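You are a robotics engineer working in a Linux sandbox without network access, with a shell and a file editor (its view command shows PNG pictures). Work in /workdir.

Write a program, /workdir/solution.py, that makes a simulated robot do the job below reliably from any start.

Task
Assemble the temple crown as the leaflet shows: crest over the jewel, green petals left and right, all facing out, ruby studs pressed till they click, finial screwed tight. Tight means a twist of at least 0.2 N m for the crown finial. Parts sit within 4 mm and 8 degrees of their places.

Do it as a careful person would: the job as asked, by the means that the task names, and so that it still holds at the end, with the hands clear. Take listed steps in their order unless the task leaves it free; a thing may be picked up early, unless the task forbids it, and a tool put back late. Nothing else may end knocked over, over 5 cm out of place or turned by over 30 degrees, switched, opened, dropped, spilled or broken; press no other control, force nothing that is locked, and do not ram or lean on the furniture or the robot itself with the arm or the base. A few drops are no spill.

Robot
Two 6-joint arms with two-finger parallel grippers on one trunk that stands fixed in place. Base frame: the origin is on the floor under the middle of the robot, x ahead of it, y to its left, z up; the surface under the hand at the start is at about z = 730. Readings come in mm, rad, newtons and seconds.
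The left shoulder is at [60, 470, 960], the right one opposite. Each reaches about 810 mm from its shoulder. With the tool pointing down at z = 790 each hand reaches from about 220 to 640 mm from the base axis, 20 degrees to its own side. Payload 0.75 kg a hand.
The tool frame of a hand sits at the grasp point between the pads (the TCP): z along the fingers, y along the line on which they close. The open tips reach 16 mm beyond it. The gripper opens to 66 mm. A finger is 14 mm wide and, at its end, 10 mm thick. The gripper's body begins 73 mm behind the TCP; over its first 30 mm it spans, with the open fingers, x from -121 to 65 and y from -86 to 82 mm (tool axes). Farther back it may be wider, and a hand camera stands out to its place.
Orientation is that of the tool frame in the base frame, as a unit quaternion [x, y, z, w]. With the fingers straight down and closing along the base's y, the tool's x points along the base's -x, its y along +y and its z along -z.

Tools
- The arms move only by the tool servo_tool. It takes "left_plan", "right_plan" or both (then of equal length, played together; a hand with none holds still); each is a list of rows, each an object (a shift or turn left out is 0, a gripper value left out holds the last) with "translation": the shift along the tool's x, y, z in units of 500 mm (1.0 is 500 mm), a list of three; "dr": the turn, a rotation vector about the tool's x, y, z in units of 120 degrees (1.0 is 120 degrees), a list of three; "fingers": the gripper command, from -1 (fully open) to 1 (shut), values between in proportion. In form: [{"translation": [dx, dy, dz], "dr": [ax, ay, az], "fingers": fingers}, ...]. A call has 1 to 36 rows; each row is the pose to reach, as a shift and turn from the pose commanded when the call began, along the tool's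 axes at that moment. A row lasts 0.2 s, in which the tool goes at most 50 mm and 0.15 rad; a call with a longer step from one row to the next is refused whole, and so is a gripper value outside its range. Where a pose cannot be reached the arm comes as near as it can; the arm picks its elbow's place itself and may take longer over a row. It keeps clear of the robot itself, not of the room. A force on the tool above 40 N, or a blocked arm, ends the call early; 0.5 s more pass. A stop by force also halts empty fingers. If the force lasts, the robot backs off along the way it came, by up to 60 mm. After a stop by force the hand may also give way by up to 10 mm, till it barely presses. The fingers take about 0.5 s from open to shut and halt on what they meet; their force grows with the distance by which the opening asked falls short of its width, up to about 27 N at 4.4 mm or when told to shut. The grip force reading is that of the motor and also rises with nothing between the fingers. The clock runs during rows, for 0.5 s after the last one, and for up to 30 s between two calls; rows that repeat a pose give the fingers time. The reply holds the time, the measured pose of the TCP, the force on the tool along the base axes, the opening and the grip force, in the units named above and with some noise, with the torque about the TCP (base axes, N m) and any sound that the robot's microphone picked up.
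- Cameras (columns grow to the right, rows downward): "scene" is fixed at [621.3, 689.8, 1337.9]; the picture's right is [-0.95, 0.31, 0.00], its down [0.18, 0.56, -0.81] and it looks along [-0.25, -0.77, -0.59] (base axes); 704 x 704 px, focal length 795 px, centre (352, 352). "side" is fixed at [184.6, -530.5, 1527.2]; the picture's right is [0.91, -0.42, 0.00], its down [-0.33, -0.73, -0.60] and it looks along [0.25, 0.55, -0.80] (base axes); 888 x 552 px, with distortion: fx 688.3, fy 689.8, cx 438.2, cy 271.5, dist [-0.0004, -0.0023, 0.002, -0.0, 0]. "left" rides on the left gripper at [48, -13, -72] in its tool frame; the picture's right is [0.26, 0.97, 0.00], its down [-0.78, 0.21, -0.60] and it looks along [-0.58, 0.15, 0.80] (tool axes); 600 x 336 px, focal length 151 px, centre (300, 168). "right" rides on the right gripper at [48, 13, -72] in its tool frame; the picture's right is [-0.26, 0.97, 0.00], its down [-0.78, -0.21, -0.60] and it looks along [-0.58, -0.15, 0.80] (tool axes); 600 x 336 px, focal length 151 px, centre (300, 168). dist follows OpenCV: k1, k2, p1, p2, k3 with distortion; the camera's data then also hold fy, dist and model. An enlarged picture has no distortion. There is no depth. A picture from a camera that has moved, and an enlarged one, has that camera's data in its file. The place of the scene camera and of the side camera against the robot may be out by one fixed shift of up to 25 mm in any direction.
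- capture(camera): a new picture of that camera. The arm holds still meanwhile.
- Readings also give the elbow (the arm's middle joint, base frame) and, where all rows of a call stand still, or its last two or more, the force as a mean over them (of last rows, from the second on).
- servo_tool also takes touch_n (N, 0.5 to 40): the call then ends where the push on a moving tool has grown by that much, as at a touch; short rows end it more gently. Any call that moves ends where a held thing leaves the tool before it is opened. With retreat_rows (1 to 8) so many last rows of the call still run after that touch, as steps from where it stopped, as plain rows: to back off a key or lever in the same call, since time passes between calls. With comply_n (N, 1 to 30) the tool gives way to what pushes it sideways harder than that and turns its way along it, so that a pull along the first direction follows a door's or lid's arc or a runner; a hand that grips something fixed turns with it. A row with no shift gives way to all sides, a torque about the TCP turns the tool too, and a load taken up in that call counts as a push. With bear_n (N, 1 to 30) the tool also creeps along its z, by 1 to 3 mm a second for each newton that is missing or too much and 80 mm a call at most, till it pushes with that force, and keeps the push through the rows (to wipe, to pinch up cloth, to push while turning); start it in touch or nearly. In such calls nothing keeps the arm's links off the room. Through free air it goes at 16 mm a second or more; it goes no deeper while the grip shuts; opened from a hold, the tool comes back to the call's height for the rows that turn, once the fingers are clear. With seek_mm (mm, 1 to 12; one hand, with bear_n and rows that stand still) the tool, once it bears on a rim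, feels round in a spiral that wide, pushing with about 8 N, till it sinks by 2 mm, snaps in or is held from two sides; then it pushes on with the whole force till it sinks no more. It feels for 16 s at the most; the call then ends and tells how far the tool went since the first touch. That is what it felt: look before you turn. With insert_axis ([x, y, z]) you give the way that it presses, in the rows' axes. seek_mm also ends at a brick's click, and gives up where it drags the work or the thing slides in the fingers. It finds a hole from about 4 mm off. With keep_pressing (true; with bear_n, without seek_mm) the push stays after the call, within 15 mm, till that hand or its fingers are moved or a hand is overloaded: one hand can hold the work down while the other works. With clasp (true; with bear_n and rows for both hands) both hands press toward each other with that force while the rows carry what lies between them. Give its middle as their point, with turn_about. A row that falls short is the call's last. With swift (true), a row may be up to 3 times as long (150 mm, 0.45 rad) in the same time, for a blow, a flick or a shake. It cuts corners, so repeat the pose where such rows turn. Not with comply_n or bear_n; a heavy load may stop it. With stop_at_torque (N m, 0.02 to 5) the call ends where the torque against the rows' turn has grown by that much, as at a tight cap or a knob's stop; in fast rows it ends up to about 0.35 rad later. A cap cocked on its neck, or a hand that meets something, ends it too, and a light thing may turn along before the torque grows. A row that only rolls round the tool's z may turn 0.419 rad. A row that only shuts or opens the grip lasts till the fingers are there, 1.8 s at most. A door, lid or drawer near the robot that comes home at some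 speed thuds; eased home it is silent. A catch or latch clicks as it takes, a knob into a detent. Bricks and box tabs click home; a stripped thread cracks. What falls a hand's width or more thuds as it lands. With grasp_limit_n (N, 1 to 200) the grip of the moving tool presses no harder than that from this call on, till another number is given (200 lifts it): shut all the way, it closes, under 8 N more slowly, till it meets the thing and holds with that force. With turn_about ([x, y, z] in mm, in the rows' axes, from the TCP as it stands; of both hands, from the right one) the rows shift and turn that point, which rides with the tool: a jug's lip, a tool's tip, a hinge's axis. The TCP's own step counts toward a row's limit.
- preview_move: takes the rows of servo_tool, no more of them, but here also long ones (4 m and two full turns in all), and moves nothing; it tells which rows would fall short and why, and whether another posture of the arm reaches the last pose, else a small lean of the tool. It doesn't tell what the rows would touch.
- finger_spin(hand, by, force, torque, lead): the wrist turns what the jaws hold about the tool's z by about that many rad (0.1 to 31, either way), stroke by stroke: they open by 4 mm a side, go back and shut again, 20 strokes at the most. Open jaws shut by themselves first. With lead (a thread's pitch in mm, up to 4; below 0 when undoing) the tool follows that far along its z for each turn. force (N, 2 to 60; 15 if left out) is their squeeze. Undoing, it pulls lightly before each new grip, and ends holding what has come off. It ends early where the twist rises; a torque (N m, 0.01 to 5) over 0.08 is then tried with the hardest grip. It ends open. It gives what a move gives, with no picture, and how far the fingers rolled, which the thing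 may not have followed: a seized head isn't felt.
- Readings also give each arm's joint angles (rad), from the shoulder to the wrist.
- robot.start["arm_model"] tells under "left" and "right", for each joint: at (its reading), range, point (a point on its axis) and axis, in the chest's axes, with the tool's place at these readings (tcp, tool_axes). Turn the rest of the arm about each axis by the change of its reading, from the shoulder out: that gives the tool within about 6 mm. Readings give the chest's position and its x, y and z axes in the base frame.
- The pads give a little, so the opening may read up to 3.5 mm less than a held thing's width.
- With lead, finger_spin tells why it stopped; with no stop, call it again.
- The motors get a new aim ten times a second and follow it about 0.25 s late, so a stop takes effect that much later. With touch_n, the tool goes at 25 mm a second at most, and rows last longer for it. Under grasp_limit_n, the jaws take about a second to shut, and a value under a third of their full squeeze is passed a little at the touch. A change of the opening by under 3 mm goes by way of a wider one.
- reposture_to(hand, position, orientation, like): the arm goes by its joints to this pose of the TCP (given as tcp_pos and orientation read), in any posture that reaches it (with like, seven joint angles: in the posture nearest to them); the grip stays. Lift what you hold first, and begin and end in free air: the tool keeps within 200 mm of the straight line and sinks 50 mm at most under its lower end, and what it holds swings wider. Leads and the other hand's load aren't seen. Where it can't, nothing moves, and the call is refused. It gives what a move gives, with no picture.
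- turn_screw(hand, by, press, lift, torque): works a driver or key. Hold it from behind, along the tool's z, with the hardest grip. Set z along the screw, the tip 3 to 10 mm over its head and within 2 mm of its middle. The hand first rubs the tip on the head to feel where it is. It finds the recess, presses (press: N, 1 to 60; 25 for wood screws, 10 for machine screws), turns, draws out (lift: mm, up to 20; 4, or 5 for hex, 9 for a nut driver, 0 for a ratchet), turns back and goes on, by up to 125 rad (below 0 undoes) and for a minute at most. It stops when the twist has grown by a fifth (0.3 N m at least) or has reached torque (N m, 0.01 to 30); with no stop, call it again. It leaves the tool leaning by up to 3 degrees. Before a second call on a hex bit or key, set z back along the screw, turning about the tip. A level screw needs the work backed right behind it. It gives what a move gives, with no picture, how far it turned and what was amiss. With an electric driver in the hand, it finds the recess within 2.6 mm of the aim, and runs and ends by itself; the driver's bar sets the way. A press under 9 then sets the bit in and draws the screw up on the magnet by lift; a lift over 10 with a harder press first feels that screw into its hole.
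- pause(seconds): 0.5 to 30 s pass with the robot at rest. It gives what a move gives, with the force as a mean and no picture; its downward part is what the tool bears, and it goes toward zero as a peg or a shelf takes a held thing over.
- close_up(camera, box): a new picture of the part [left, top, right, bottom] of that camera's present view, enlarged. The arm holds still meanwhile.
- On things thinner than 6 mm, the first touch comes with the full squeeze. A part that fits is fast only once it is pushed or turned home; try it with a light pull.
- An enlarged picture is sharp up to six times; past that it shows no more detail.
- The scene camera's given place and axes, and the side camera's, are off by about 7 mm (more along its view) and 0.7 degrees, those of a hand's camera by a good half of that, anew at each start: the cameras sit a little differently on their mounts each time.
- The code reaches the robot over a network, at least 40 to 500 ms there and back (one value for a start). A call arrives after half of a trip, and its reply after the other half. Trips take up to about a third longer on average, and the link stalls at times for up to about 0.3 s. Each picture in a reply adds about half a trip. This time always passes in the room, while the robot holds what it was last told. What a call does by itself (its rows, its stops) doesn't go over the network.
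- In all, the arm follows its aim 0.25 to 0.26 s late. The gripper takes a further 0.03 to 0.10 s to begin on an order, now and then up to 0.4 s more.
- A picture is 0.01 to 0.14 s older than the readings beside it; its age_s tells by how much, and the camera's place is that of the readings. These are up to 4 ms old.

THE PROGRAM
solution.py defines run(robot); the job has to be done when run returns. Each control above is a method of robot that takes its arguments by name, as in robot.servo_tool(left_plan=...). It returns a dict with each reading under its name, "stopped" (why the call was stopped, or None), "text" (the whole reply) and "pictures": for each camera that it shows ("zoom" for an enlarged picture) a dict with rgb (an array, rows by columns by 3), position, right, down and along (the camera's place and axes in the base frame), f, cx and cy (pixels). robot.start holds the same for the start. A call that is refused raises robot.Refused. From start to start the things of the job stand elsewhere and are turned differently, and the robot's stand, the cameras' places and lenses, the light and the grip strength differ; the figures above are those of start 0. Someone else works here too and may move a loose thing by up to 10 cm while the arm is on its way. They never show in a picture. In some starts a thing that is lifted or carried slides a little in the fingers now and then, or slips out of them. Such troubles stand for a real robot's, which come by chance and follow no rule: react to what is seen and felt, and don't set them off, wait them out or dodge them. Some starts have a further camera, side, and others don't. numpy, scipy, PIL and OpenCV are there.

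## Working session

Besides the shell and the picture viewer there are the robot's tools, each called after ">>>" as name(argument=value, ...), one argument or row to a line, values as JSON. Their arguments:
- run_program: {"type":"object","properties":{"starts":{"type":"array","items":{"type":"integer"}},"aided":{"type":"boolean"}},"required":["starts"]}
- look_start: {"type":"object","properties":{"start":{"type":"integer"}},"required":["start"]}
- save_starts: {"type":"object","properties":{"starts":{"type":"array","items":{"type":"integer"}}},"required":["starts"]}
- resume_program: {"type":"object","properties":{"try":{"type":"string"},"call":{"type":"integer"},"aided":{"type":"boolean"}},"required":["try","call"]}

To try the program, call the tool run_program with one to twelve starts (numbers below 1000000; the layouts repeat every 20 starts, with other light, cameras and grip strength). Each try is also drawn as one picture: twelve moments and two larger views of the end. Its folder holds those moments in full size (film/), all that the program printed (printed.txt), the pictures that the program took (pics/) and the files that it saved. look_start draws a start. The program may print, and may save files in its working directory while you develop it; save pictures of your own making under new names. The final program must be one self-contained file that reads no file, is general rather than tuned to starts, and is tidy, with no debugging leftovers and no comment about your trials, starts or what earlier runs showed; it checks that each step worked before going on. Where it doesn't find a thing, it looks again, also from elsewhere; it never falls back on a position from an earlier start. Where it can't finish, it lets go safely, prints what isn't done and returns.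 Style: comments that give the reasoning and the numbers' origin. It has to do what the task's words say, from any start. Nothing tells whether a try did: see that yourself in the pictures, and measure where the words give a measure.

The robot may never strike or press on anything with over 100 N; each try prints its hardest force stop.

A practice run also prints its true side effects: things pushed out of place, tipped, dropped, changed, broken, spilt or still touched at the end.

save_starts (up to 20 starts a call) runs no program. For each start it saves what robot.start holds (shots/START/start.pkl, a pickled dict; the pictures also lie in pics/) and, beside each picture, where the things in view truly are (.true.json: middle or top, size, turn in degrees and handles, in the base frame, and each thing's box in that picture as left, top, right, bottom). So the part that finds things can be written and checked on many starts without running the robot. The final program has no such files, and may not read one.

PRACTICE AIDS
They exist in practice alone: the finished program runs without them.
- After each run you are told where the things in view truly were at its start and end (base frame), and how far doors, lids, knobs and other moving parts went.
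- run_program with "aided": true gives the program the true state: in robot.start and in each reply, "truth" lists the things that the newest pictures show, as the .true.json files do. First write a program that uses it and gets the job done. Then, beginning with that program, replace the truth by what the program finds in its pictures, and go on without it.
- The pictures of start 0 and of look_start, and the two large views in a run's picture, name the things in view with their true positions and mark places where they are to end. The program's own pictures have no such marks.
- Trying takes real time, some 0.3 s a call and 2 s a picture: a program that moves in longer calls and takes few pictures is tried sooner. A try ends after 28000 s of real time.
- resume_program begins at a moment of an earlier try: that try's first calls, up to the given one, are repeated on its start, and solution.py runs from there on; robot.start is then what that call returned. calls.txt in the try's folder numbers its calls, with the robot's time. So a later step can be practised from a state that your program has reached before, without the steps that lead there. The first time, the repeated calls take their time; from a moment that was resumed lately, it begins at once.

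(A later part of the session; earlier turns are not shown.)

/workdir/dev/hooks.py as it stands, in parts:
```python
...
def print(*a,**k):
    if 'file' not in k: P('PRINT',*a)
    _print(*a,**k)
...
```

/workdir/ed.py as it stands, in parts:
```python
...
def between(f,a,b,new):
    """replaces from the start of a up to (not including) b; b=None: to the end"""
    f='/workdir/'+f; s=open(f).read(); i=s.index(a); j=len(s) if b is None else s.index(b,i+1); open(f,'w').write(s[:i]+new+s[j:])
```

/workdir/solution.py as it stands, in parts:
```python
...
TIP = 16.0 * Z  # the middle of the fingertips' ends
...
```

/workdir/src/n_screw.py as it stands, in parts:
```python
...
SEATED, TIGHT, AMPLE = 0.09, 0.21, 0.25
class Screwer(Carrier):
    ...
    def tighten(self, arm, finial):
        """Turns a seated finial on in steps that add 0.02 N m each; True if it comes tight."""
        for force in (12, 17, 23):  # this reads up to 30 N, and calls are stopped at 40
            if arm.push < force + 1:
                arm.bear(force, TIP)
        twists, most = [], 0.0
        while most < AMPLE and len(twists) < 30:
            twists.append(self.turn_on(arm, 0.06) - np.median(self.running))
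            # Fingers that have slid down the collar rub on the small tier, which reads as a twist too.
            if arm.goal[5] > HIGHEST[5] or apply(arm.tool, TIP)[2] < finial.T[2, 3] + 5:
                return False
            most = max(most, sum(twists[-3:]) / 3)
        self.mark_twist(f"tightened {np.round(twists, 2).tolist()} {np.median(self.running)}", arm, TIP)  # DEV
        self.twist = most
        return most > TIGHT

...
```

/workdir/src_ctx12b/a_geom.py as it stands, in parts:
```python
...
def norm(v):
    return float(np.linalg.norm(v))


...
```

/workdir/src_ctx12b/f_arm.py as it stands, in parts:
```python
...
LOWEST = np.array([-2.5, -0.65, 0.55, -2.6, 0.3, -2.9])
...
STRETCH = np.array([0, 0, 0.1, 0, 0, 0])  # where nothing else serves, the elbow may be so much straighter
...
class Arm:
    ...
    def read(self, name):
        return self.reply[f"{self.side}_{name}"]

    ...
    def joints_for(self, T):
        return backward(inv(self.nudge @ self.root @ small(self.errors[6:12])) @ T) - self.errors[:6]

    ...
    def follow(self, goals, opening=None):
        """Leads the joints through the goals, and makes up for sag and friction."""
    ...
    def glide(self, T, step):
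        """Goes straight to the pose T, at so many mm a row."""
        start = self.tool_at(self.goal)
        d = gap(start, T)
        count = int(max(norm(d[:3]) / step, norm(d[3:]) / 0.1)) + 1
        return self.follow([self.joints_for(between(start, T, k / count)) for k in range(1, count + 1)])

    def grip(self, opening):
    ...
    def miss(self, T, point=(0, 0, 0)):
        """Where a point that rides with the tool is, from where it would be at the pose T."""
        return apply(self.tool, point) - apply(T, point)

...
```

```bash
cd /workdir && cat src/m_carry.py
```

```text
# ---------------------------------------------------------------------------------------------
# Ways from here to there.  Where no one grip serves at both ends, the part is put down on the
# way and taken anew; one that is upside down or lies on its side is handed from hand to hand.
# ---------------------------------------------------------------------------------------------

STOP_COST, OFFER_COST = 6.0, 14.0  # on the scale of Access, where a tight squeeze costs 8


class Carrier(Handler):
    """Chooses the arm, the grip and the stops for each part."""

    def vacant(self, place, but):
        return all(other is but or other.lost or norm(other.T[:2, 3] - place.T[:2, 3]) > 8
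                   or abs(other.T[2, 3] - place.T[2, 3]) > 25 for other in self.things)

    def stops(self, thing):
        """The places where this thing can wait, upright."""
        if thing.kind in LEAVES:
            places = PETAL_RACKS + [CREST_RACK]
            if len(self.crown()) < 8:  # later the wide tier is in the way
                places += [Place(self.base, slot(degrees), 15) for degrees in range(0, 360, 45)]
            return [place.turned(turn) for place in places if self.vacant(place, thing) for turn in (pose(), HALF_TURN)]
        if thing.kind is STUD:
            return [place for place in STUD_RACKS if self.vacant(place, thing)]
        return [Place(None, pose(spot)) for spot in self.free_spots(thing)]

    def free_spots(self, thing):
        """Spots on the mat with room for the thing and the fingers, all round the crown."""
        spots = grid((MAT[0] + 25, MAT[1] - 25), (-300, 300), 10.0).reshape(-1, 3)
        room = int(max(thing.shape.high[:2]) + 22)
        spots = spots[self.relief(thing).rise(pose(spots), np.zeros((1, 3)), [room])[0] <= 0]
        chosen = []
        for spot in sorted(spots, key=lambda spot: norm(spot - self.base.T[:3, 3])):
            if len(chosen) < 14 and all(norm(spot - other) > 45 for other in chosen):
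                chosen.append(spot)
        return chosen

    def set_down(self, arm, thing, anyhow):
        """Frees the hand at a stop if its grip serves at one; else, or anyhow, on the mat as the thing is held."""
        R = thing.T[:3, :3]
        level = [Place(None, pose(spot - (thing.shape.points @ R[2]).min() * Z, rz(yaw * DEG) @ R), lean=np.pi / 2)
                 for spot in self.free_spots(thing) for yaw in range(0, 360, 60)]
        for places in ([] if anyhow else self.stops(thing), level):
            costs = [self.access_as_held(arm, thing, place).cost[0, 0] + self.rng.uniform(0, 2) for place in places]
            if np.isfinite(costs).any():
                self.put(arm, thing, places[np.argmin(costs)])
                thing.lost = places is level  # it may topple
                return
        raise Trouble(f"there is no place to put the {thing.kind.name} down")

    def lay_elsewhere(self, thing):
        """Moves a loose thing that offers no useful grip where it lies."""
        if not thing.place.depth and not self.offering:
            i, index, turn = self.source(thing).best(thing.kind.name)
            self.take(self.arms[i], thing, index, turn)
            self.set_down(self.arms[i], thing, True)

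    def onward(self, thing, target):
        """(access, cost from there on) for the target and for each stop on the way to it."""
        relief = self.relief(thing)
        goal = Access(self.arms, relief, thing.kind, target, PUTTING)
        stops = [Access(self.arms, relief, thing.kind, place, TAKING) for place in self.stops(thing)]
        ways = [(goal, 0.0)]
        for _ in range(2):
            ways = ways[:1] + [(stop, STOP_COST + min(best_carry(stop, access)[0] + cost for access, cost in ways))
                               for stop in stops]
        return ways

    def offer_for(self, thing, source, ways):
        """The best way of holding the thing up for the other hand: cost, arm's and grip's index, joints."""
        kind, best = thing.kind, (np.inf,)
        middle = (self.arms[0].root[:3, 3] + self.arms[1].root[:3, 3]) / 2
        spots = pose(middle + box((220, 300), (-80, 0, 80), (40, 100)))
        T = (spots[:, None] @ pose(R=rz(np.arange(0, 360, 15) * DEG))).reshape(-1, 4, 4)
        for flat in np.argsort(source.cost, axis=None)[:12]:
            i, index = np.unravel_index(flat, source.cost.shape)
            giver, width = self.arms[i], kind.widths[index]
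            q = giver.joints_for(T @ kind.grips[index])
            passage = Passage(giver, self.relief(thing), width, [])
            room = np.where(passage.grade(q) == len(Passage.ASIDE), slack(q), -1)
            for k in np.argsort(-room)[:3]:
                cost = source.cost[i, index] + OFFER_COST + 3 * ramp(room[k], 0.5, 0)
                if room[k] > 0.05 and cost < best[0]:
                    relief = self.relief(thing, more=[solid[1:] for solid in giver.solids(q[k], width)])
                    taking = Access(self.arms, relief, kind, Place(None, T[k]), TAKING)
                    taking.cost[i] = np.inf
                    cost += min(best_carry(taking, access)[0] + rest for access, rest in ways)
                    best = min(best, (cost, i, index, q[k]), key=lambda way: way[0])
        return best

    def source(self, thing):
        giver = self.offering
        more = [solid[1:] for solid in giver.solids(giver.q, giver.width)] if giver else []
        return Access(self.arms, self.relief(thing, more=more), thing.kind, thing.place, TAKING)

    def next_leg(self, things, target, whim):
        """The cheapest start toward the target for any of these things, which are alike:
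        thing, arm, grip's index, yaw's index, and the place to put it or the joints to offer it at; or None.
        whim: how much chance adds to the costs, so that what has failed is tried in another way."""
        sources, legs = [self.source(thing) for thing in things], []
        for source in sources:
            source.cost += self.rng.uniform(0, whim, source.cost.shape)

        def consider(thing, source, ways):
            for access, rest in ways:
                cost, i, index = best_carry(source, access)
                legs.append((cost + rest, thing, self.arms[i], index, source.turn[i, index], access.place))

        for thing, source in zip(things, sources):
            consider(thing, source, [(Access(self.arms, self.relief(thing), thing.kind, target, PUTTING), 0)])
        if min(leg[0] for leg in legs) > STOP_COST:
            for thing, source in zip(things, sources):
                ways = self.onward(thing, target)
                consider(thing, source, ways)
                if min(leg[0] for leg in legs) > OFFER_COST + 6 and not self.offering:
                    cost, *way = self.offer_for(thing, source, ways)
                    if way:
                        legs.append((cost, thing, self.arms[way[0]], way[1], source.turn[way[0], way[1]], way[2]))
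        best = min(legs, key=lambda leg: leg[0])
        if np.isinf(best[0]):
            return None
        self.chosen(best)  # DEV
        return best[1:]

    def fetch(self, things, target, whim):
        """Returns an arm and the one of these things that it holds by a grip that serves at the target."""
        for _ in range(5):
            leg = self.next_leg(things, target, whim)
            if not leg:
                self.lay_elsewhere(things[0])
                break
            thing, arm, index, turn, end = leg
            self.take(arm, thing, index, turn)
            if end is target:
                return arm, thing
            if isinstance(end, Place):
                self.put(arm, thing, end)
            else:
                self.offer(arm, thing, end)
            things = [thing]
        raise Trouble(f"no hand can get the {things[0].kind.name} to its place")
```

```bash
cd /workdir && cat src/i_room.py; grep -n "glide\|\.lift(" src/*.py | cut -c1-150
```

```text
# ---------------------------------------------------------------------------------------------
# The room as the program knows it: cameras, arms and things, and moves through the free air
# ---------------------------------------------------------------------------------------------

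# Someone may put a loose part down anywhere, so the hands travel over the highest of them.
ANYTHING_LOOSE = Shape([box((-200, 260), (-450, 550), (TABLE, 45))], spacing=100)


class Room:
    """What is where, and how to get a hand or a camera's view there."""

    def __init__(self, robot):
        self.robot, self.rng = robot, np.random.default_rng(0)
        tray = find_tray(robot)
        self.furniture, self.last_relief = furniture(tray), (None, None)
        self.arms = [Arm(robot, side, tray) for side in ("left", "right")]
        self.base = Thing(BASE, Place(None, pose()))
        self.things = [self.base]
        self.offering = None  # the arm that holds a thing up for the other to take
        fixed = {name: View(picture) for name, picture in robot.start["pictures"].items() if name in ("scene", "side")}
        self.cameras = {name: view.at(inv(tray) @ view.told) for name, view in fixed.items()}
        self.rests = {arm: self.resting_place(arm) for arm in self.arms}

    def other(self, arm):
        return self.arms[arm is self.arms[0]]

    def nearer_arm(self, at):
        return min(self.arms, key=lambda arm: norm(arm.root[:3, 3] - at))

    def held_by(self, arm):
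        return [thing for thing in self.things if not thing.lost and thing.place.on is arm]

    def relief(self, *but, more=()):
        """The heights of the furniture, of the things but those and the held ones, and of more solids.
        A base that is lost can't be far from where it was, so it stays on the map."""
        standing = [thing for thing in self.things if thing not in but and (thing is self.base or not thing.lost)]
        solids = [(thing.shape, thing.T) for thing in standing if not isinstance(thing.place.on, Arm)] + list(more)
        key = b"".join(T.tobytes() for _, T in solids)
        if key != self.last_relief[0]:
            self.last_relief = key, Relief(solids, self.furniture)
        return self.last_relief[1]

    def parked(self, arm):
        return np.abs(arm.goal - self.rests[arm]).max() < 0.1

    # --- moves ---

    def passage(self, arm, opening=None):
        loads = [apply(thing.place.seat, thing.shape.points[::3]) for thing in self.held_by(arm)]
        more = [(ANYTHING_LOOSE, pose())]
        more += [(thing.shape, thing.T) for thing in self.things if thing.lost and thing.place and thing.place.depth]
        if self.offering is self.other(arm):
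            more += [solid[1:] for solid in self.offering.solids(self.offering.q, self.offering.width)]
            more += [(thing.shape, thing.T) for thing in self.held_by(self.offering)]
        return Passage(arm, self.relief(more=more), max(arm.width, opening or 0), loads)

    def clear_height(self, arm, T, least, opening=None):
        """The height over the pose T from which the hand can travel, or as near to it as the arm reaches."""
        heights = np.linspace(0, max(self.passage(arm, opening).headroom(T), least), 30)
        room = slack(arm.joints_for(shifted(T, np.outer(heights, Z))), heights[:, None] < least - 10)
        return heights[np.cumprod(room >= min(room[0], 0) - 0.02).sum() - 1]

    def rise(self, arm, least=0.0):
        arm.lift(self.clear_height(arm, arm.tool, least))

    def travel(self, arm, q, opening=None):
        """Takes the hand over all that stands about, to these joint angles."""
        if arm.adrift:
            arm.anchor()
        if not arm.swing(self.passage(arm, opening).route(arm.goal, q), opening):
            raise Trouble(f"the {arm.side} arm was stopped on its way")

    def hover(self, arm, T, least, opening=None):
        """Brings the hand over the pose T, the other arm having made way."""
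        if self.offering is not self.other(arm):
            self.park(self.other(arm))
        self.travel(arm, arm.joints_for(shifted(T, self.clear_height(arm, T, least, opening) * Z)), opening)

    def resting_place(self, arm):
        """Joint angles off to the arm's side at which it hides least of the tray from the fixed cameras."""
        outward = 1 if arm.side == "left" else -1
        spots = np.vstack([box(range(-100, 240, 60), range(-300, 480, 60), [20]),
                           box(range(-60, 61, 30), range(-60, 61, 30), (40, 100, 160))])

        def hidden(q):
            return sum(np.any([shape.hides(T, view.eye, spots) for _, shape, T in arm.solids(q, 66)], 0).sum()
                       for view in self.cameras.values()) + 20 * abs(q[0])

        rests = np.array([[outward * waist, shoulder, elbow, 0, 1.4, 0] for waist in (-0.1, 0.1, 0.5, 0.9, 1.3)
                          for shoulder, elbow in ((-0.45, 1.8), (0.1, 1.35))])
        return min(rests[self.passage(arm).grade(rests) == len(Passage.ASIDE)], key=hidden)

    def park(self, arm):
        if not self.parked(arm):
            self.travel(arm, self.rests[arm])

    # --- pictures ---

    def solids(self, seer=None):
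        solids = [(thing, thing.shape, thing.T) for thing in self.things if not thing.lost]
        solids += [(TRAY, shape, pose()) for shape in RACK_SHAPES + [SLAB]]
        for arm in self.arms:
            solids += arm.solids(arm.q, arm.width)[:2 if arm is seer else None]  # its own body is behind it
        return solids

    def look(self, arm, at=None, zoom=1):
        view = arm.picture(at, zoom)
        view.solids = self.solids(arm)
        return view

    def look_close(self, arm, at, radius):
        """The hand camera's picture of all within this radius of a point."""
        distance = norm(at - (arm.tool @ arm.lens)[:3, 3])
        return self.look(arm, at, np.clip(arm.whole.size[1] / 2 * distance / radius / arm.whole.f, 1, 6))

    def watch(self, name, at=None, radius=None):
        """A fixed camera's picture, of all within a radius of a point if these are given."""
        whole = self.cameras[name]
        half = middle = whole.size / 2
        if at is not None:
            half = half * np.clip(radius * whole.f / norm(at - whole.eye) / half.min(), 1 / 6, 1)
            middle = np.clip(whole.project(at), half, whole.size - half)
        reply = self.robot.close_up(camera=name, box=np.r_[middle - half, middle + half].tolist())
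        view = View(reply["pictures"]["zoom"], whole.T)
        view.solids = self.solids()
        return view

    def watchers(self, at, radius, but=()):
        """Close-ups from those fixed cameras that have a free view of some of this region."""
        spots = at + radius * box(*[(-0.4, 0.4)] * 3)
        names = []
        for name, whole in self.cameras.items():
            whole.solids = self.solids()
            if whole.shows(spots, but).sum() >= 3:
                names.append(name)
        return [self.watch(name, at, radius) for name in names]

    # --- calibration ---

    def sight_tray(self, views):
        """The first of these views from one place, set where the tray shows it to be, and the information;
        (None, None) if the tray doesn't fit well."""
        fit = fit_outline(views, lambda eye: tray_outline(eye, True), pose(), [4, 3, 2, 2], belief(30, 10),
                          [self.base, TRAY])
        if fit.share > 0.5 and fit.hits > 120:
            return views[0].at(inv(fit.T) @ views[0].T), fit.information
        return None, None

    def calibrate_arm(self, arm, aside):
        """Has the arm look five times at the tray, at its middle and at a point aside in turn."""
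        for attempt in range(12):
            at = np.array(aside if attempt % 2 else [30, 0, 30], float)
            self.look_from_above(arm, at, 300, lowest=SPINDLE_TOP + 65)
            # The readings are up to 6 degrees off at first, and good to a degree after three views.
            done = len(arm.sightings)
            doubt = np.arange(-12, 13, 2) if done < 1 else np.arange(-6, 7, 2) if done < 3 else [0]
            whole = self.look(arm)
            cameras = [turned(whole.T, w * DEG, arm.tool[:3, 3]) for w in box(doubt, doubt, doubt)]
            found, _ = search_tray(whole, np.array(cameras), True)
            view, information = self.sight_tray([found, self.look(arm, at, 2.5).at(found.T)])
            if view:
                arm.learn(view, information)
            if len(arm.sightings) == 5:
                return
        raise Trouble(f"the {arm.side} hand's camera doesn't make out the tray")

    def calibrate(self):
        """Calibrates the arms, and sets the fixed cameras' places right; one that can't be is left aside."""
        for arm, aside in zip(self.arms, ([60, 200, 10], [60, -130, 20])):
            self.calibrate_arm(arm, aside)
        self.park(self.arms[1])
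        for name, whole in list(self.cameras.items()):
            cameras = shifted(whole.T, box(range(-40, 41, 5), range(-40, 41, 5), (-20, 0, 20)))
            found, _ = search_tray(self.watch(name), cameras, True)
            self.cameras[name] = whole.at(found.T)
            view, _ = self.sight_tray([found, self.watch(name, np.array([60.0, -60, 20]), 170)])
            if view:
                self.cameras[name] = whole.at(view.T)
            else:
                del self.cameras[name]

    def look_from_above(self, arm, at, distance, slant=(0, 60), lowest=0.0):
        """Takes the hand camera to a random place with a free view of a point: so far from it, and
        between these angles from the upright.  The hand stays if it has no such place."""
        self.park(self.other(arm))
        passage, solids = self.passage(arm, 66), [solid for solid in self.solids() if solid[0] is not arm]
        toward = np.arctan2(*(at - arm.root[:3, 3])[1::-1])
        for _ in range(2000):
            yaw, lean, roll = self.rng.uniform([-60, -45, -150], [60, 15, 150]) * DEG
            R = rz(toward + yaw) @ ry(lean) @ rz(roll) @ np.diag([-1.0, 1, -1])
            camera = pose(R=R) @ arm.lens
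            eye = at - camera[:3, 2] * distance * self.rng.uniform(0.85, 1.15)
            T = pose(eye - camera[:3, 3], R)
            q, before = arm.joints_for(T), np.array([at + 0.15 * (eye - at)])
            if (slant[0] < np.arccos(-camera[2, 2]) / DEG < slant[1] and T[2, 3] > lowest and slack(q) > 0.1
                    and passage.grade(q[None])[0] == len(Passage.ASIDE)
                    and not any(shape.hides(S, eye, before) for _, shape, S in solids)):
                return self.travel(arm, q, 66)

    def take_bearings(self, arm, at):
        """Adds a view of the racks and the mat's border from where the hand is to the arm's calibration."""
        view, fit = fit_tray(self.look(arm, at, 1.5), [5, 3, 2, 2], prior=belief(5, 2))
        if fit.share > 0.5 and fit.hits > 30:
            arm.learn(view, fit.information)
src/f_arm.py:215:    def glide(self, T, step):
src/f_arm.py:285:            self.lift(14 - miss[2], 5)
src/f_arm.py:295:            if not self.glide(shifted(self.tool_at(self.goal), left * Z), step) or self.push < -12:
src/i_room.py:64:        arm.lift(self.clear_height(arm, arm.tool, least))
src/l_handling.py:44:        if not arm.lift(place.depth + 10, 4):
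src/l_handling.py:57:        arm.glide(shifted(arm.tool_at(arm.goal), (to - self.base.T[:3, 3]) * [1, 1, 0]), 3)
src/l_handling.py:154:            arm.glide(shifted(arm.tool_at(arm.goal), -np.clip(left + 0.5, 2, stride) * Z), 3)
src/l_handling.py:177:                arm.lift(12, 5)
src/l_handling.py:222:        arm.lift(20, 5)
src/l_handling.py:234:        arm.lift(20, 5)
src/n_screw.py:55:            arm.lift(12, 5)
src/n_screw.py:139:        arm.lift(20, 5)
```

```bash
cd /workdir && cat src/k_survey.py
```

```text
# ---------------------------------------------------------------------------------------------
# Finding things whose places aren't known
# ---------------------------------------------------------------------------------------------

GROUND_STEP = 2.5
GROUND = grid((MAT[0] - 4, MAT[1] + 24), (-400, 600), GROUND_STEP)  # from the table's edges to the leaflet
BEYOND_MAT = np.maximum(np.maximum(MAT[0] - GROUND[..., 0], GROUND[..., 0] - MAT[1]), np.abs(GROUND[..., 1]) - MAT[3])
GROUND[BEYOND_MAT > 6] += TABLE * Z
# A part may lean on the tray's edge, or on a rack.
TILTS = np.array([np.eye(3)] + [rot(heading(yaw * DEG) * tilt * DEG)
                                for yaw in range(0, 360, 45) for tilt in range(8, 41, 8)])


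def strangeness(view):
    """For each point of the ground, how deep (mm) it lies in a patch that hasn't the ground's colour."""
    shown, tints = view.shows(GROUND.reshape(-1, 3)).reshape(BEYOND_MAT.shape), view.tints(GROUND)
    strange = np.zeros(shown.shape, bool)
    # Gold and silver differ from the wood's tint by 0.4 and more, and from the mat's by 0.6.
    for ground, enough in ((shown & (BEYOND_MAT < -2), 0.35), (shown & (BEYOND_MAT > 2), 0.25)):
        if ground.any():
            strange |= ground & (np.linalg.norm(tints - np.median(tints[ground], axis=0), axis=-1) > enough)
    return GROUND_STEP * cv2.distanceTransform(strange.astype(np.uint8), cv2.DIST_L2, 3)


def resting_poses(kind, relief, spots, highest):
    """How a part can rest with its middle over these spots: tilted so that the middle comes lowest."""
    points = kind.shape.points - kind.shape.points.mean(0)
    corners = points[ConvexHull(points).vertices]
    corners, poses = corners[::len(corners) // 120 + 1], []
    for R in kind.stances:
        T = pose(spots, R)
        rise = relief.rise(T, corners, [0])[0]
        foot = -(corners @ R[2]).min()
        uneven = rise - foot > relief.under(T, corners).min(1) + 1
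        if uneven.any() and abs(R[2, 2]) > 0.9:
            tilted = pose(spots[uneven, None], TILTS @ R)
            rises = relief.rise(tilted.reshape(-1, 4, 4), corners, [0])[0].reshape(-1, len(TILTS))
            T[uneven], rise[uneven] = tilted[np.arange(len(rises)), rises.argmin(1)], rises.min(1)
        poses.append(shifted(T, np.outer(rise, Z))[rise < foot + highest])
    return np.vstack(poses) @ pose(-kind.shape.points.mean(0))


def paint(kind, T, views):
    """The colour of the face of a part at the pose T: "red", "green", or None if it is plain or out of sight."""
    P = apply(T, FACES[kind])
    for view in views:
        if unit(view.eye - P[0]) @ T[:3, 0] < -0.3 and view.sees(P).all():
            # The log of red over green is 0 to 0.5 on silver and gold, over 1 on red and under -0.7 on green.
            red = np.median(view.tints(P[None])[0, :, 0])
            if not -0.5 < red < 0.8:
                return "red" if red > 0 else "green"


class Surveyor(Finder):
    """Looks for the things at the outset, and whenever one has been moved or has dropped."""

    def take_stock(self):
        """Notes what stands in the racks, tells the petals apart, and finds which way each face looks."""
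        leaves = [Thing(RED_PETAL, place) for place in PETAL_RACKS] + [Thing(CREST, CREST_RACK)]
        self.things += leaves + [Thing(HALO, HALO_STAND)] + [Thing(STUD, place) for place in STUD_RACKS]
        unread = leaves + [self.base]
        for _ in range(25):
            at = unread[0].middle * [1, 1, 0] + 35 * Z
            arm = self.nearer_arm(at)
            self.look_from_above(arm, at, 250, (35, 65))
            view = self.look_close(arm, at, 110)
            for thing in list(unread):
                for turn in pose(R=rz(np.arange(0, 360, 45 if thing is self.base else 180) * DEG)):
                    shown = view.shows(apply(thing.T @ turn, FACES[thing.kind]), [thing]).all()
                    colour = shown and paint(thing.kind, thing.T @ turn, [view])
                    if colour and thing in unread:
                        unread.remove(thing)
                        thing.place = thing.place.turned(turn)
                        if thing.kind is RED_PETAL and colour == "green":
                            thing.kind = GREEN_PETAL
            if not unread:
                self.things += [Thing(kind, None) for kind in (WIDE_TIER,) + BEADS + (FINIAL,)]
                return
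        raise Trouble(f"the face of the {unread[0].kind.name} isn't to be seen")

    def missing(self):
        return [thing for thing in self.things if thing.lost]

    def identify(self, views, spot, reach=45):
        """Tells which of the missing things, if any, lies near this spot, and notes its pose."""
        relief, edges, found = self.relief(), Edges(views, spot + 15 * Z, 3.0), []
        spots = spot * [1, 1, 0] + grid((-reach, reach + 1), (-reach, reach + 1), 3.0).reshape(-1, 3)
        for thing in {thing.kind: thing for thing in self.missing()}.values():
            poses = resting_poses(thing.kind, relief, spots, spot[2] + 45)
            upright = poses[:, 2, 2] > 0.5
            found += [(edges.locate(thing.shape.outline, these, at_rest), thing)
                      for these in (poses[upright], poses[~upright]) if len(these)]
        self.note_found(views, spot, found)  # DEV
        fit, thing = max(found, key=lambda pair: (pair[0].share - 0.3) * np.sqrt(pair[0].hits))
        if fit.share > GOOD_FIT and fit.hits > 60:
            thing.place, thing.lost = Place(None, fit.T), False
            self.update(thing, fit.T, views)
            if thing.kind in FACES:  # a leaf's outline is the same on both sides; the plain one is its back
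                front = thing.place.turned(HALF_TURN) if fit.T[2, 0] > 0 else thing.place
                thing.place = front if paint(thing.kind, front.T, views) else front.turned(HALF_TURN)
            return thing

    def survey(self):
        """Looks over the table from above, and closely at each strange patch, until nothing is missing."""
        if self.base.lost:
            self.find_base()
        for thing in self.missing():
            self.look_again(thing)
        for turn, y in enumerate((290, 30, -250) * 4):
            if turn % 6 == 3 and any(thing.place for thing in self.missing()):  # it may have dropped onto the crown
                top = self.base.T[:3, 3] + 45 * Z
                self.identify(self.views_around(top, 90), top, 66)
            if not self.missing():
                return
            at = np.array([60.0, y, 0])
            arm = self.nearer_arm(at)
            self.look_from_above(arm, at, 330, (0, 25))
            overview = self.look(arm, at, 1.5)
            fresh = np.linalg.norm(GROUND - at, axis=-1) < 260
            for _ in range(8):
                depth = strangeness(overview) * fresh
                self.note_overview(overview, depth)  # DEV
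                if not self.missing() or depth.max() < 4.5:
                    break
                spot = GROUND[np.unravel_index(depth.argmax(), depth.shape)]
                thing = self.identify(self.views_around(spot + 15 * Z, 70), spot)
                if thing:
                    overview.solids.append((thing, thing.shape, thing.T))
                fresh &= np.linalg.norm(GROUND - spot, axis=-1) > (10 if thing else 25)
        if self.missing():
            raise Trouble(f"the {self.missing()[0].kind.name} is nowhere to be seen")

    def find_base(self):
        """Looks for the base up to 10 cm from where it was."""
        base = self.base
        views = self.views_around(base.T[:3, 3] + 40 * Z, 190, self.crown())
        fit = self.seek(self.crown(), views, around(base.T, 112, 20, 4.0), 4.0, lambda T: ON_THE_MAT)
        if fit.share < SOME_FIT:
            raise Trouble("the base is nowhere to be seen")
        base.move(fit.T)
        base.lost = False

    def view_crown(self):
        """Measures the crown in views from all round, with empty hands; returns those views."""
        views = self.views_around(self.base.T[:3, 3] + 90 * Z, 125, self.crown())
        self.measure_crown(views)
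        return views

    def look_again(self, thing):
        """Looks from other sides for a thing in the rack or on the crown where it was, or may have dropped."""
        for place in [place for place in [thing.place] + thing.haunts if place and place.depth]:
            thing.place = place
            thing.lost = not self.is_there(thing, self.views_around(thing.middle, thing.shape.radius + 35, [thing]))
            if not thing.lost:
                return

    def inspect(self, arm, thing):
        """Checks that a thing which was just put down is in its place."""
        views = [self.look_close(arm, thing.middle, thing.shape.radius + 35)]
        if not self.is_there(thing, views + self.watchers(thing.middle, thing.shape.radius + 35, [thing])):
            self.look_again(thing)
        if thing.lost:
            raise Trouble(f"the {thing.kind.name} hasn't stayed in its place")

    def views_around(self, at, radius, but=()):
        """Close-ups of a region from the hand camera, upright and slanting, and from the fixed cameras."""
        arm, views = self.nearer_arm(at), []
        for slant in ((0, 30), (35, 60)):
            self.look_from_above(arm, at, 220, slant)
            views.append(self.look_close(arm, at, radius))
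        return views + self.watchers(at, radius, but)
```

```bash
cd /workdir && sed -n '255,312p' runs/029_start122/log.txt | cut -c1-210 | grep -v "  fit "; grep -n "SPINDLE_TOP" src/*.py | head -3
```

```text
[592 1136]    roll q6 0.602 tip [-2.  -0.5 10.4] w 24.3 F [-2.5, -5.4, 23.0] M [0.19, -0.12, 0.32]
[593 1137]    roll q6 0.667 tip [-2.1 -0.4 10.3] w 24.3 F [-0.9, -2.5, 24.9] M [0.23, -0.05, 0.32]
[594 1138]    roll q6 0.723 tip [-2.5 -0.4 10.3] w 24.5 F [1.7, 0.9, 27.8] M [-0.02, 0.01, 0.31]
[595 1139]    roll q6 0.786 tip [-2.6 -0.3 10.2] w 24.6 F [3.3, 3.2, 28.2] M [0.08, -0.06, 0.31]
[596 1140]    roll q6 0.840 tip [-2.9 -0.2 10.3] w 24.5 F [2.2, 3.0, 29.1] M [0.06, -0.01, 0.27]
[597 1140]    roll q6 0.909 tip [-3.2 -0.2 10.2] w 24.3 F [4.7, 6.5, 30.9] M [-0.02, -0.02, 0.23]
[598 1142]    roll q6 0.965 tip [-3.3  0.  10.2] w 24.3 F [4.5, 5.7, 30.5] M [0.0, 0.02, 0.25]
[599 1142]    roll q6 1.031 tip [-3.9  0.2 10.4] w 24.3 F [-5.4, -6.5, 23.1] M [0.28, -0.13, 0.27]
[600 1144]    roll q6 1.086 tip [-4.4  0.5 10.4] w 24.3 F [-1.2, -2.1, 25.2] M [0.07, -0.06, 0.26]
[601 1144]    roll q6 1.140 tip [-4.7  0.8 10.3] w 24.4 F [2.6, 2.7, 28.8] M [0.07, -0.07, 0.3]
[602 1145]    roll q6 1.203 tip [-5.1  1.1 10.2] w 24.5 F [1.2, 3.2, 28.3] M [0.05, -0.12, 0.3]
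[603 1146]    roll q6 1.265 tip [-5.5  1.4 10.3] w 24.4 F [1.3, 3.8, 27.8] M [-0.01, -0.1, 0.29]
[604 1148]    roll q6 1.326 tip [-5.8  1.8 10.3] w 24.4 F [0.1, 0.8, 28.2] M [-0.02, -0.11, 0.24]
[605 1149]    roll q6 1.389 tip [-6.1  2.4 10.2] w 24.0 F [1.0, 1.5, 26.8] M [-0.07, -0.05, 0.24]
[606 1150]    roll q6 1.444 tip [-6.4  2.8 10.2] w 24.0 F [-1.8, -0.8, 25.1] M [-0.07, -0.08, 0.31]
[607 1150]    roll q6 1.502 tip [-6.7  3.3 10.2] w 24.0 F [-4.3, -3.0, 23.2] M [0.09, -0.23, 0.3]
[608 1151]    roll q6 1.564 tip [-7.   3.8 10.3] w 23.9 F [-3.7, -2.6, 21.9] M [0.04, -0.2, 0.32]
[609 1152]    roll q6 1.629 tip [-7.2  4.8 10.5] w 24.2 F [2.3, 3.6, 25.0] M [0.05, -0.23, 0.2]
[610 1153]    roll q6 1.686 tip [-7.6  5.2 10.3] w 23.6 F [3.1, 7.2, 28.6] M [-0.05, -0.22, 0.21]
[611 1154]    roll q6 1.746 tip [-7.6  6.3 10.1] w 23.3 F [5.0, 10.1, 29.4] M [-0.04, -0.15, 0.24]
[612 1155]    roll q6 1.808 tip [-8.2  7.1 10.2] w 23.3 F [-1.9, 1.2, 22.5] M [0.12, -0.27, 0.11]
[613 1156]    roll q6 1.867 tip [-7.8  7.6 10.4] w 22.8 F [1.4, 4.3, 23.3] M [-0.05, 0.02, 0.21]
[614 1157]    roll q6 1.928 tip [-7.8  8.6 10.3] w 22.4 F [2.6, 7.5, 24.2] M [-0.09, -0.05, 0.24]
[615 1158]    roll q6 1.983 tip [-7.9  9.1 10.3] w 21.9 F [3.1, 8.7, 25.3] M [-0.2, -0.06, 0.29]
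[618 1161]    !! servo_tool stopped in row 3 (right hand): the held thing left the tool; the commanded pose is now the measured one ['stopped in row 3 (right hand): the held thing left the tool; the commanded p
[619 1163]   grip 36 w 35.9 f 0.2 moved [ 2.2 -1.6 -0. ]
[619 1163] PRINT Trouble with the finial: the finial doesn't turn with the fingers.
[634 1191]    height 1.1 q6 -2.510 tip [-1.5 -0.4 33.9] w 35.8 F [3.4, 5.7, 0.5] M [0.0, -0.02, 0.09]
[637 1203]   descend [-1.1 -0.3 19.9] -> [-0.3 -0.3  0.4] in 3 turn [-0.2 -0.3 -0.4]
[638 1204]   grip 0 w 23.3 f 19.9 moved [-0.3  0.2 -0. ]
[640 1207]    roll q6 -2.494 tip [-1.1 -0.3 13.9] w 23.3 F [-2.3, -4.7, 18.6] M [0.16, -0.04, 0.28]
[642 1210]    roll q6 -2.435 tip [-1.1 -0.2 10.6] w 24.3 F [-0.7, -2.9, 28.3] M [0.17, -0.1, 0.34]
[643 1210]    roll q6 -2.375 tip [-1.5 -0.4 10.7] w 24.3 F [-1.1, -2.2, 28.8] M [0.16, -0.05, 0.37]
[644 1211]    roll q6 -2.315 tip [-2.  -0.3 10.7] w 24.4 F [-1.5, -2.5, 28.3] M [0.14, -0.04, 0.34]
[644 1211]    tightened [0.25, 0.28, 0.25] 0.09 q6 -2.315 tip [-2.  -0.3 10.7] w 24.4 F [-1.5, -2.5, 28.3] M [0.14, -0.04, 0.34]
[647 1215]   grip 36 w 36.3 f 0.1 moved [-0.2  0.2  0.4]
[649 1215]    height -0.4 q6 -2.312 tip [-2.  -0.1 11.1] w 36.3 F [0.9, 1.5, -0.2] M [-0.09, 0.0, 0.01]
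[652 1227] DONE finial truth [] model [390.8 -30.6 931.3] base [-0.5 -4.6] 1.3 cpu 262
[652 1227] checkpoint 652 
[652 1227] == halo [ 175. -275.   20.] -> [51.4 -3.3 36.3] R 0.3 lean -15
[655 1232]   verdict halo 403 0.91
[659 1236]   verdict halo 406 0.92
[663 1241]   descend [ 0.4 -0.3 24.9] -> [-0.8 -0.3 -1.4] in 4 turn [ 0.5 -1.2  0.4]
[664 1242]   grip 0 w 3.6 f 20.5 moved [-0.3 -0.1 -0.1]
[680 1274]   descend [ 1.2 -2.7 25.1] -> [ 1.3  1.2 15.9] in 6 turn [-0.6 -1.3 -0.3]
[682 1276]   sink to 11 False [ 1.2  1.3 14.5] in 2 F [1.2, -0.5, 6.5]
[683 1277]    nudge 5 [ 1.2  1.6 14.4] F [4.1, 3.1, 13.5] w 3.6
src/d_tray.py:7:SPINDLE_RADIUS, SPINDLE_TOP = 3.0, 171.0
src/g_parts.py:69:                           lathe([(SPINDLE_RADIUS, BASE_TOP), (SPINDLE_RADIUS, SPINDLE_TOP)], 16)], SLOT_MOUTHS),
src/i_room.py:153:            self.look_from_above(arm, at, 300, lowest=SPINDLE_TOP + 65)
```

```bash
cd /workdir && sed -n '106,126p' runs/029_start124/log.txt | cut -c1-200; echo; sed -n '109,128p' runs/029_start126/log.txt | cut -c1-200; cat dev/shift.py
```

```text
[353 721]   fit wide tier 4 v 824 0.8 [-0.2 -0.2 -0.1] [-0.  -0.1 -0.6]
[353 721] SHIFTED ('draw', 25) [12.1  4.7  0.2] [ 0.6  0.8 -0. ]
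[353 721] finial access inf
[356 738]   fit base 1 v 647 0.77 [0.1 0.1 0. ] [0.  0.  0.7]
[356 738]   fit wide tier 1 v 211 0.75 [-0.  0. -0.] [ 0.  -0.   0.2]
[356 738]   verdict small tier 138 0.87
[359 745]   fit base 1 v 625 0.73 [-0.4 -0.3  0.1] [ 0.  0. -0.]
[359 745]   fit wide tier 1 v 204 0.75 [-0.  -0.1  0.1] [-0.   0.  -0.2]
[359 745]   verdict small tier 146 0.91
[363 753]   descend [-0.1 -0.7 25.2] -> [ 0.4 -0.4 -0.2] in 4 turn [-0.4 -0.2 -0.7]
[364 754]   grip 0 w 37.7 f 33.1 moved [-0.7  0.2 -0.8]
[367 760]   grip 46.7 w 46.8 f 0.2 moved [-0.7  0.7 -0.2]
[375 770]   fit base 4 v 3529 0.8 [-0.  -0.9  0.1] [-0.  -0.2 -2.1]
[375 770]   fit wide tier 4 v 905 0.77 [ 0.1 -0.2  0.1] [-0.2  0.  -0. ]
[375 770] BROUGHT [ -4.3 -14.2   0.4]
[375 770] == finial [197.  216.    0.7] -> [-94.  30.   0.] L 9.1 lean 7
[379 795]   fit finial 1 v 221 0.77 [ 0.3 -0.2 -0.2] [ 0.  -0.5  1.6]
[383 800]   fit finial 1 v 192 0.72 [ 0.2  0.1 -0.4] [ 0.1 -0.2  0.6]
[387 806]   descend [ 0.2  1.1 26. ] -> [ 0.2  0.7 -0.9] in 4 turn [ 0.5 -0.2  0.3]
[388 807]   grip 0 w 24.1 f 33.1 moved [ 1.9 -0.7  0.3]
[400 827]   descend [ 1.7 -1.1 13.1] -> [0.  0.2 2.1] in 3 turn [ 0.2 -0.1  0.4]

[359 584]   fit wide tier 4 v 1093 0.78 [-0.3  0.6 -0. ] [-0.1 -0.   0.7]
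[359 584] SHIFTED ('draw', 30) [18.8 -6.8 -0. ] [ 0.6 -0.8 -0. ]
[359 584] finial access inf
[362 598]   fit base 1 v 598 0.72 [0.2 0.3 0.1] [ 0.1  0.  -0.2]
[362 598]   fit wide tier 1 v 173 0.65 [-0.1 -0.3  0. ] [ 0.   0.  -0.5]
[362 598]   verdict small tier 151 0.95
[365 603]   fit base 1 v 604 0.72 [0.1 0.  0.1] [0.  0.  0.1]
[365 603]   fit wide tier 1 v 200 0.75 [-0.1  0.3  0.1] [0.  0.  0.4]
[365 603]   verdict small tier 138 0.89
[369 609]   descend [-0.1 -0.3 25. ] -> [-0.4  0.8 -2.6] in 4 turn [ 0.1  0.1 -0.1]
[374 614]   descend [-0.6  1.2 16.6] -> [-1.7  0.  -2.5] in 4 turn [-1.7 -0.3 -0.5]
[380 619]   descend [-0.6  0.8 14.5] -> [-0.9  0.5 -1.7] in 4 turn [-0.   0.8 -0.6]
[381 620]   grip 0 w 37.7 f 31.0 moved [ 0.2  0.1 -0.1]
[384 625]   grip 46.7 w 46.7 f 0.0 moved [-3.2 -0.4 -0.4]
[392 640]   fit base 3 v 2888 0.81 [ 3.6 -1.8 -0.2] [ 0.  -0.1  2.7]
[392 640]   fit wide tier 3 v 760 0.76 [-0.1  0.7 -0.1] [ 0.  -0.  -0.3]
[392 640] BROUGHT [ 0.8 11.9  0. ]
[392 640] == finial [181.4 244.    0.1] -> [  0.7  12.1 164. ] L 0.3 lean 0
[395 654]   fit finial 1 v 231 0.79 [-0.6 -0.3 -0.3] [-0.3  0.8  1.5]
[399 658]   fit finial 1 v 197 0.72 [-0.1 -0.2 -0.1] [ 0.1 -0.1  0.8]
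_n=int(re.search(r'start(\d+)',os.getcwd()+' '+os.path.abspath(globals().get('__file__',''))).group(1))
MODE={134:('stretch',7),120:('stretch',8),122:('stretch',5),126:('draw',30),124:('draw',25),128:('draw',5),135:('drop',0),137:('drop',0)}[_n]
DROPS=[('round tier',0.85)] if _n==135 else [('small tier',0.9),('wide tier',0.05)][::-1] if _n==137 else []
_leaflet=Job.leaflet
Job.leaflet=lambda s:[(k,p) for k,p in _leaflet(s) if k not in (RED_PETAL,GREEN_PETAL,STUD)]
_bring=Screwer.bring_within_reach; _did=[]
def bring(s,finial,place):
    if not _did and MODE[1]:
        _did.append(1); away=-unit(s.nearer_arm(np.zeros(3)).root[:3,3]*[1,1,0])
        s.slide_base(MODE[1]*(away if MODE[1]<20 else X)); P('SHIFTED',MODE,s.base.T[:3,3],away)
    P('finial access',Access(s.arms,s.relief(finial),FINIAL,place,PUTTING).cost.min())
    if MODE[0]!='stretch': _bring(s,finial,place); P('BROUGHT',s.base.T[:3,3])
Screwer.bring_within_reach=bring
CAP=2200; REAL_CAP=60*60
```

```bash
cd /workdir && cat > t77.py <<'EOF'
import re,glob,numpy as np
for f in sorted(glob.glob('runs/02[0-9]_start*/log.txt')):
    L=open(f).read().split('\n'); tips=[]
    for l in L:
        m=re.search(r'roll q6 (\S+) tip \[([^\]]*)\] w (\S+) F \[([^\]]*)\] M \[([^\]]*)\]',l)
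        if m: tips.append((np.array(m.group(2).split(),float),float(m.group(4).split(',')[2])))
        m=re.search(r'tightened \[([^\]]*)\]',l)
        if m:
            tw=np.array(m.group(1).split(','),float); n=len(tw); t=np.array([x[0] for x in tips[-n-1:]])
            print(f[5:-8],n,'most %.2f'%max(np.convolve(tw,np.ones(3)/3,'valid')) if n>2 else tw,'wander %.1f'%np.linalg.norm((t-t[0])[:,:2],axis=1).max())
EOF
python t77.py; sed -n '240,256p' runs/029_start122/log.txt | cut -c1-160
```

```text
021_start23 13 most 0.33 wander 0.4
021_start24 12 most 0.38 wander 0.7
021_start26 15 most 0.26 wander 0.8
021_start26 11 most 0.30 wander 0.9
021_start26 10 most 0.30 wander 0.9
021_start26 14 most 0.26 wander 0.4
021_start26 10 most 0.27 wander 0.7
021_start26 10 most 0.25 wander 0.2
021_start26 11 most 0.26 wander 1.0
021_start26 16 most 0.25 wander 0.6
021_start26 10 most 0.29 wander 1.6
021_start26 12 most 0.29 wander 0.4
021_start26 10 most 0.29 wander 0.8
021_start26 15 most 0.25 wander 1.6
021_start26 10 most 0.28 wander 0.3
021_start26 10 most 0.25 wander 0.8
021_start26 18 most 0.28 wander 0.5
021_start26 10 most 0.24 wander 0.3
021_start26 11 most 0.27 wander 0.7
021_start26 10 most 0.25 wander 0.5
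021_start27 10 most 0.40 wander 0.3
021_start29 10 most 0.31 wander 1.6
021_start29 10 most 0.34 wander 0.3
021_start29 10 most 0.32 wander 0.8
021_start29 10 most 0.35 wander 0.9
021_start29 15 most 0.32 wander 1.8
021_start31 15 most 0.22 wander 1.3
021_start31 15 most 0.23 wander 0.7
021_start31 13 most 0.24 wander 0.7
021_start31 15 most 0.26 wander 1.0
021_start31 12 most 0.28 wander 1.5
021_start31 19 most 0.33 wander 4.3
021_start32 10 most 0.29 wander 0.6
021_start32 14 most 0.28 wander 1.1
021_start32 12 most 0.27 wander 1.9
021_start32 12 most 0.25 wander 1.0
021_start32 10 most 0.29 wander 1.1
021_start32 10 most 0.28 wander 1.3
021_start32 10 most 0.28 wander 1.1
021_start32 11 most 0.31 wander 1.7
021_start32 12 most 0.31 wander 0.9
021_start33 14 most 0.32 wander 1.8
021_start33 10 most 0.30 wander 1.2
021_start33 12 most 0.29 wander 1.7
021_start33 12 most 0.28 wander 1.0
021_start33 15 most 0.32 wander 2.0
021_start33 11 most 0.28 wander 1.5
021_start33 13 most 0.26 wander 1.8
021_start33 17 most 0.30 wander 1.2
021_start33 14 most 0.28 wander 1.6
021_start33 15 most 0.29 wander 1.5
021_start33 14 most 0.29 wander 2.2
021_start33 10 most 0.29 wander 0.6
021_start33 10 most 0.27 wander 1.8
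021_start33 10 most 0.31 wander 1.0
021_start33 10 most 0.29 wander 0.4
021_start33 12 most 0.27 wander 1.9
021_start33 10 most 0.29 wander 1.7
021_start33 14 most 0.27 wander 2.5
021_start33 13 most 0.29 wander 1.7
021_start33 10 most 0.29 wander 1.0
021_start33 11 most 0.32 wander 0.9
021_start33 10 most 0.29 wander 1.0
021_start33 10 most 0.30 wander 1.1
021_start33 10 most 0.29 wander 1.1
021_start33 13 most 0.29 wander 2.1
021_start36 10 most 0.21 wander 1.3
021_start36 14 most 0.28 wander 3.2
021_start36 19 most 0.29 wander 1.1
021_start37 10 most 0.31 wander 0.3
021_start37 14 most 0.25 wander 0.9
021_start37 10 most 0.27 wander 1.0
021_start37 10 most 0.32 wander 0.6
021_start37 10 most 0.29 wander 0.9
021_start37 10 most 0.33 wander 0.4
021_start37 15 most 0.31 wander 1.5
021_start37 16 most 0.31 wander 1.4
021_start37 11 most 0.30 wander 1.1
021_start37 12 most 0.33 wander 0.9
021_start37 12 most 0.32 wander 1.4
021_start37 13 most 0.30 wander 1.2
021_start37 13 most 0.31 wander 0.4
021_start37 14 most 0.25 wander 1.9
021_start37 10 most 0.28 wander 1.2
021_start37 10 most 0.26 wander 0.6
021_start37 16 most 0.26 wander 0.7
021_start37 17 most 0.30 wander 0.4
024_start60 7 most 0.27 wander 0.4
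024_start61 12 most 0.29 wander 1.1
024_start62 10 most 0.27 wander 1.6
024_start64 14 most 0.28 wander 0.9
024_start65 7 most 0.26 wander 1.2
024_start68 7 most 0.29 wander 0.8
024_start70 6 most 0.26 wander 0.4
024_start72 5 most 0.28 wander 0.7
024_start74 6 most 0.25 wander 0.4
024_start75 7 most 0.27 wander 0.3
024_start78 6 most 0.25 wander 0.5
024_start79 8 most 0.26 wander 1.7
028_start100 5 most 0.25 wander 0.5
028_start102 10 most 0.26 wander 1.6
028_start106 9 most 0.26 wander 0.3
028_start111 11 most 0.26 wander 0.5
028_start112 6 most 0.26 wander 0.2
028_start114 8 most 0.27 wander 1.5
028_start119 6 most 0.26 wander 0.4
028_start94 7 most 0.26 wander 0.2
029_start120 10 most 0.26 wander 0.6
029_start122 3 most 0.26 wander 0.9
029_start124 11 most 0.29 wander 1.2
029_start126 10 most 0.26 wander 0.6
029_start128 6 most 0.27 wander 0.3
029_start134 10 most 0.27 wander 2.6
029_start135 5 most 0.26 wander 0.3
[575 1117]    roll q6 -1.693 tip [-0.4  0.2 12.9] w 24.0 F [1.7, 1.2, 16.3] M [0.05, -0.06, 0.11]
[576 1118]    roll q6 -1.493 tip [-0.5  0.2 12.8] w 24.1 F [4.1, 6.4, 17.7] M [-0.12, 0.16, 0.11]
[577 1120]    roll q6 -1.287 tip [-0.4  0.1 12.7] w 24.2 F [4.0, 4.9, 18.1] M [-0.08, 0.12, 0.12]
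[578 1121]    roll q6 -1.090 tip [-0.5  0.1 12.6] w 24.2 F [4.1, 5.2, 18.3] M [-0.08, 0.15, 0.07]
[579 1122]    roll q6 -0.892 tip [-0.5  0.3 12.7] w 24.3 F [2.9, 2.6, 17.9] M [0.0, -0.01, 0.06]
[580 1123]    roll q6 -0.687 tip [-0.5  0.2 12.6] w 24.3 F [2.7, 3.7, 18.1] M [0.01, 0.07, 0.05]
[581 1124]    roll q6 -0.491 tip [-0.6  0.2 12.5] w 24.3 F [2.6, 3.1, 15.9] M [0.12, -0.04, 0.08]
[582 1125]    roll q6 -0.292 tip [-0.7  0.1 12.2] w 24.3 F [2.6, 2.5, 14.7] M [0.05, -0.08, 0.13]
[583 1126]    roll q6 -0.087 tip [-1.  -0.2 11.5] w 24.3 F [4.6, 5.4, 17.4] M [-0.01, 0.07, 0.13]
[584 1128]    roll q6 0.106 tip [-1.1 -0.1 11.3] w 24.3 F [2.5, 2.6, 14.8] M [0.01, -0.02, 0.18]
[585 1129]    roll q6 0.310 tip [-1.3 -0.2 10.9] w 24.3 F [2.7, 3.2, 14.4] M [0.0, 0.05, 0.21]
[588 1132]    roll q6 0.366 tip [-1.3 -0.3 10.5] w 24.3 F [-3.2, -5.9, 22.4] M [0.25, -0.06, 0.28]
[589 1133]    roll q6 0.422 tip [-1.5 -0.4 10.5] w 24.3 F [-3.7, -4.5, 23.1] M [0.22, -0.12, 0.24]
[590 1134]    roll q6 0.488 tip [-1.7 -0.4 10.5] w 24.3 F [-3.1, -4.9, 22.7] M [0.21, -0.13, 0.28]
[591 1135]    roll q6 0.540 tip [-1.7 -0.3 10.4] w 24.3 F [5.5, 7.1, 29.8] M [0.0, 0.04, 0.3]
[592 1136]    roll q6 0.602 tip [-2.  -0.5 10.4] w 24.3 F [-2.5, -5.4, 23.0] M [0.19, -0.12, 0.32]
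[593 1137]    roll q6 0.667 tip [-2.1 -0.4 10.3] w 24.3 F [-0.9, -2.5, 24.9] M [0.23, -0.05, 0.32]
```

```bash
cd /workdir && cp -r src src_ctx13a && cat ed.py && python - <<'EOF'
import re
def sub(f,a,b):
    s=open(f).read(); assert s.count(a)==1,(f,a,s.count(a)); open(f,'w').write(s.replace(a,b))
sub('src/f_arm.py','''        """Goes straight to the pose T, at so many mm a row."""
''','''        """Goes straight to the pose T at so many mm a row, or as far toward it as the elbow may stretch."""
''')
sub('src/f_arm.py','''        return self.follow([self.joints_for(between(start, T, k / count)) for k in range(1, count + 1)])
''','''        goals = [self.joints_for(between(start, T, k / count)) for k in range(1, count + 1)]
        return self.follow([q for q in goals if q[2] > (LOWEST - STRETCH)[2]] or [self.goal])
''')
sub('src/n_screw.py','''        twists, most = [], 0.0
        while most < AMPLE and len(twists) < 30:
''','''        twists, most, start = [], 0.0, arm.tool
        # The hand stays within 3 mm while the fingers hold; slipping round the collar, they walk off it.
        while most < AMPLE and len(twists) < 30 and norm(arm.miss(start, TIP)[:2]) < 4:
''')
EOF
./build.sh && wc -l solution.py && awk 'length>120' solution.py | head; grep -n -i -E "DEV|trial|start [0-9]|debug|TODO" solution.py | head; python -c "import ast;ast.parse(open('solution.py').read())"; python -m pyflakes solution.py 2>&1 | head; sed -n 1,40p solution.py
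```

```text
def sub(f,a,b,n=1):
    f='/workdir/'+f; s=open(f).read(); assert a in s,(f,a); open(f,'w').write(s.replace(a,b) if n==0 else s.replace(a,b,n))
def between(f,a,b,new):
    """replaces from the start of a up to (not including) b; b=None: to the end"""
    f='/workdir/'+f; s=open(f).read(); i=s.index(a); j=len(s) if b is None else s.index(b,i+1); open(f,'w').write(s[:i]+new+s[j:])
2454 solution.py
858:                trial = waiting | (np.arange(6) == joint)
859:                other = np.linalg.lstsq(levers * ~trial, levers @ wanted, rcond=1e-3)[0] * ~trial
861:                    waiting, step = trial, other
python3.13: No module named pyflakes
"""Assembles the temple crown in the order of its leaflet.

All work is done in the tray frame: its origin is on the mat under the spindle, x points from the
jewel to the halo slot, z up; lengths are in mm.  The readings of the arms are off by degrees, so
each arm first calibrates itself by looking at the tray, whose measures are known.

Parts are found and measured by fitting the outlines of their models to the pictures.  Each one is
looked at before it is taken, in the fingers just over its place, and again once it is let go.  A
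check that fails raises Trouble; then the hands are freed, what is missing is sought, and the step
is tried anew.
"""
import copy
import itertools
import re

import cv2
import numpy as np
from scipy.optimize import least_squares
from scipy.sparse.csgraph import dijkstra
from scipy.spatial import ConvexHull
from scipy.spatial.transform import Rotation

X, Y, Z = np.eye(3)
DEG = np.pi / 180


class Trouble(Exception):
    """A step didn't come out as it should."""


# ---------------------------------------------------------------------------------------------
# Poses: 4 x 4 matrices
# ---------------------------------------------------------------------------------------------

def unit(v):
    return v / np.maximum(np.linalg.norm(v, axis=-1, keepdims=True), 1e-9)


def norm(v):
    return float(np.linalg.norm(v))
```

```bash
cd /workdir && cp solution.py clean_v2.py
```

```text
(no output)
```

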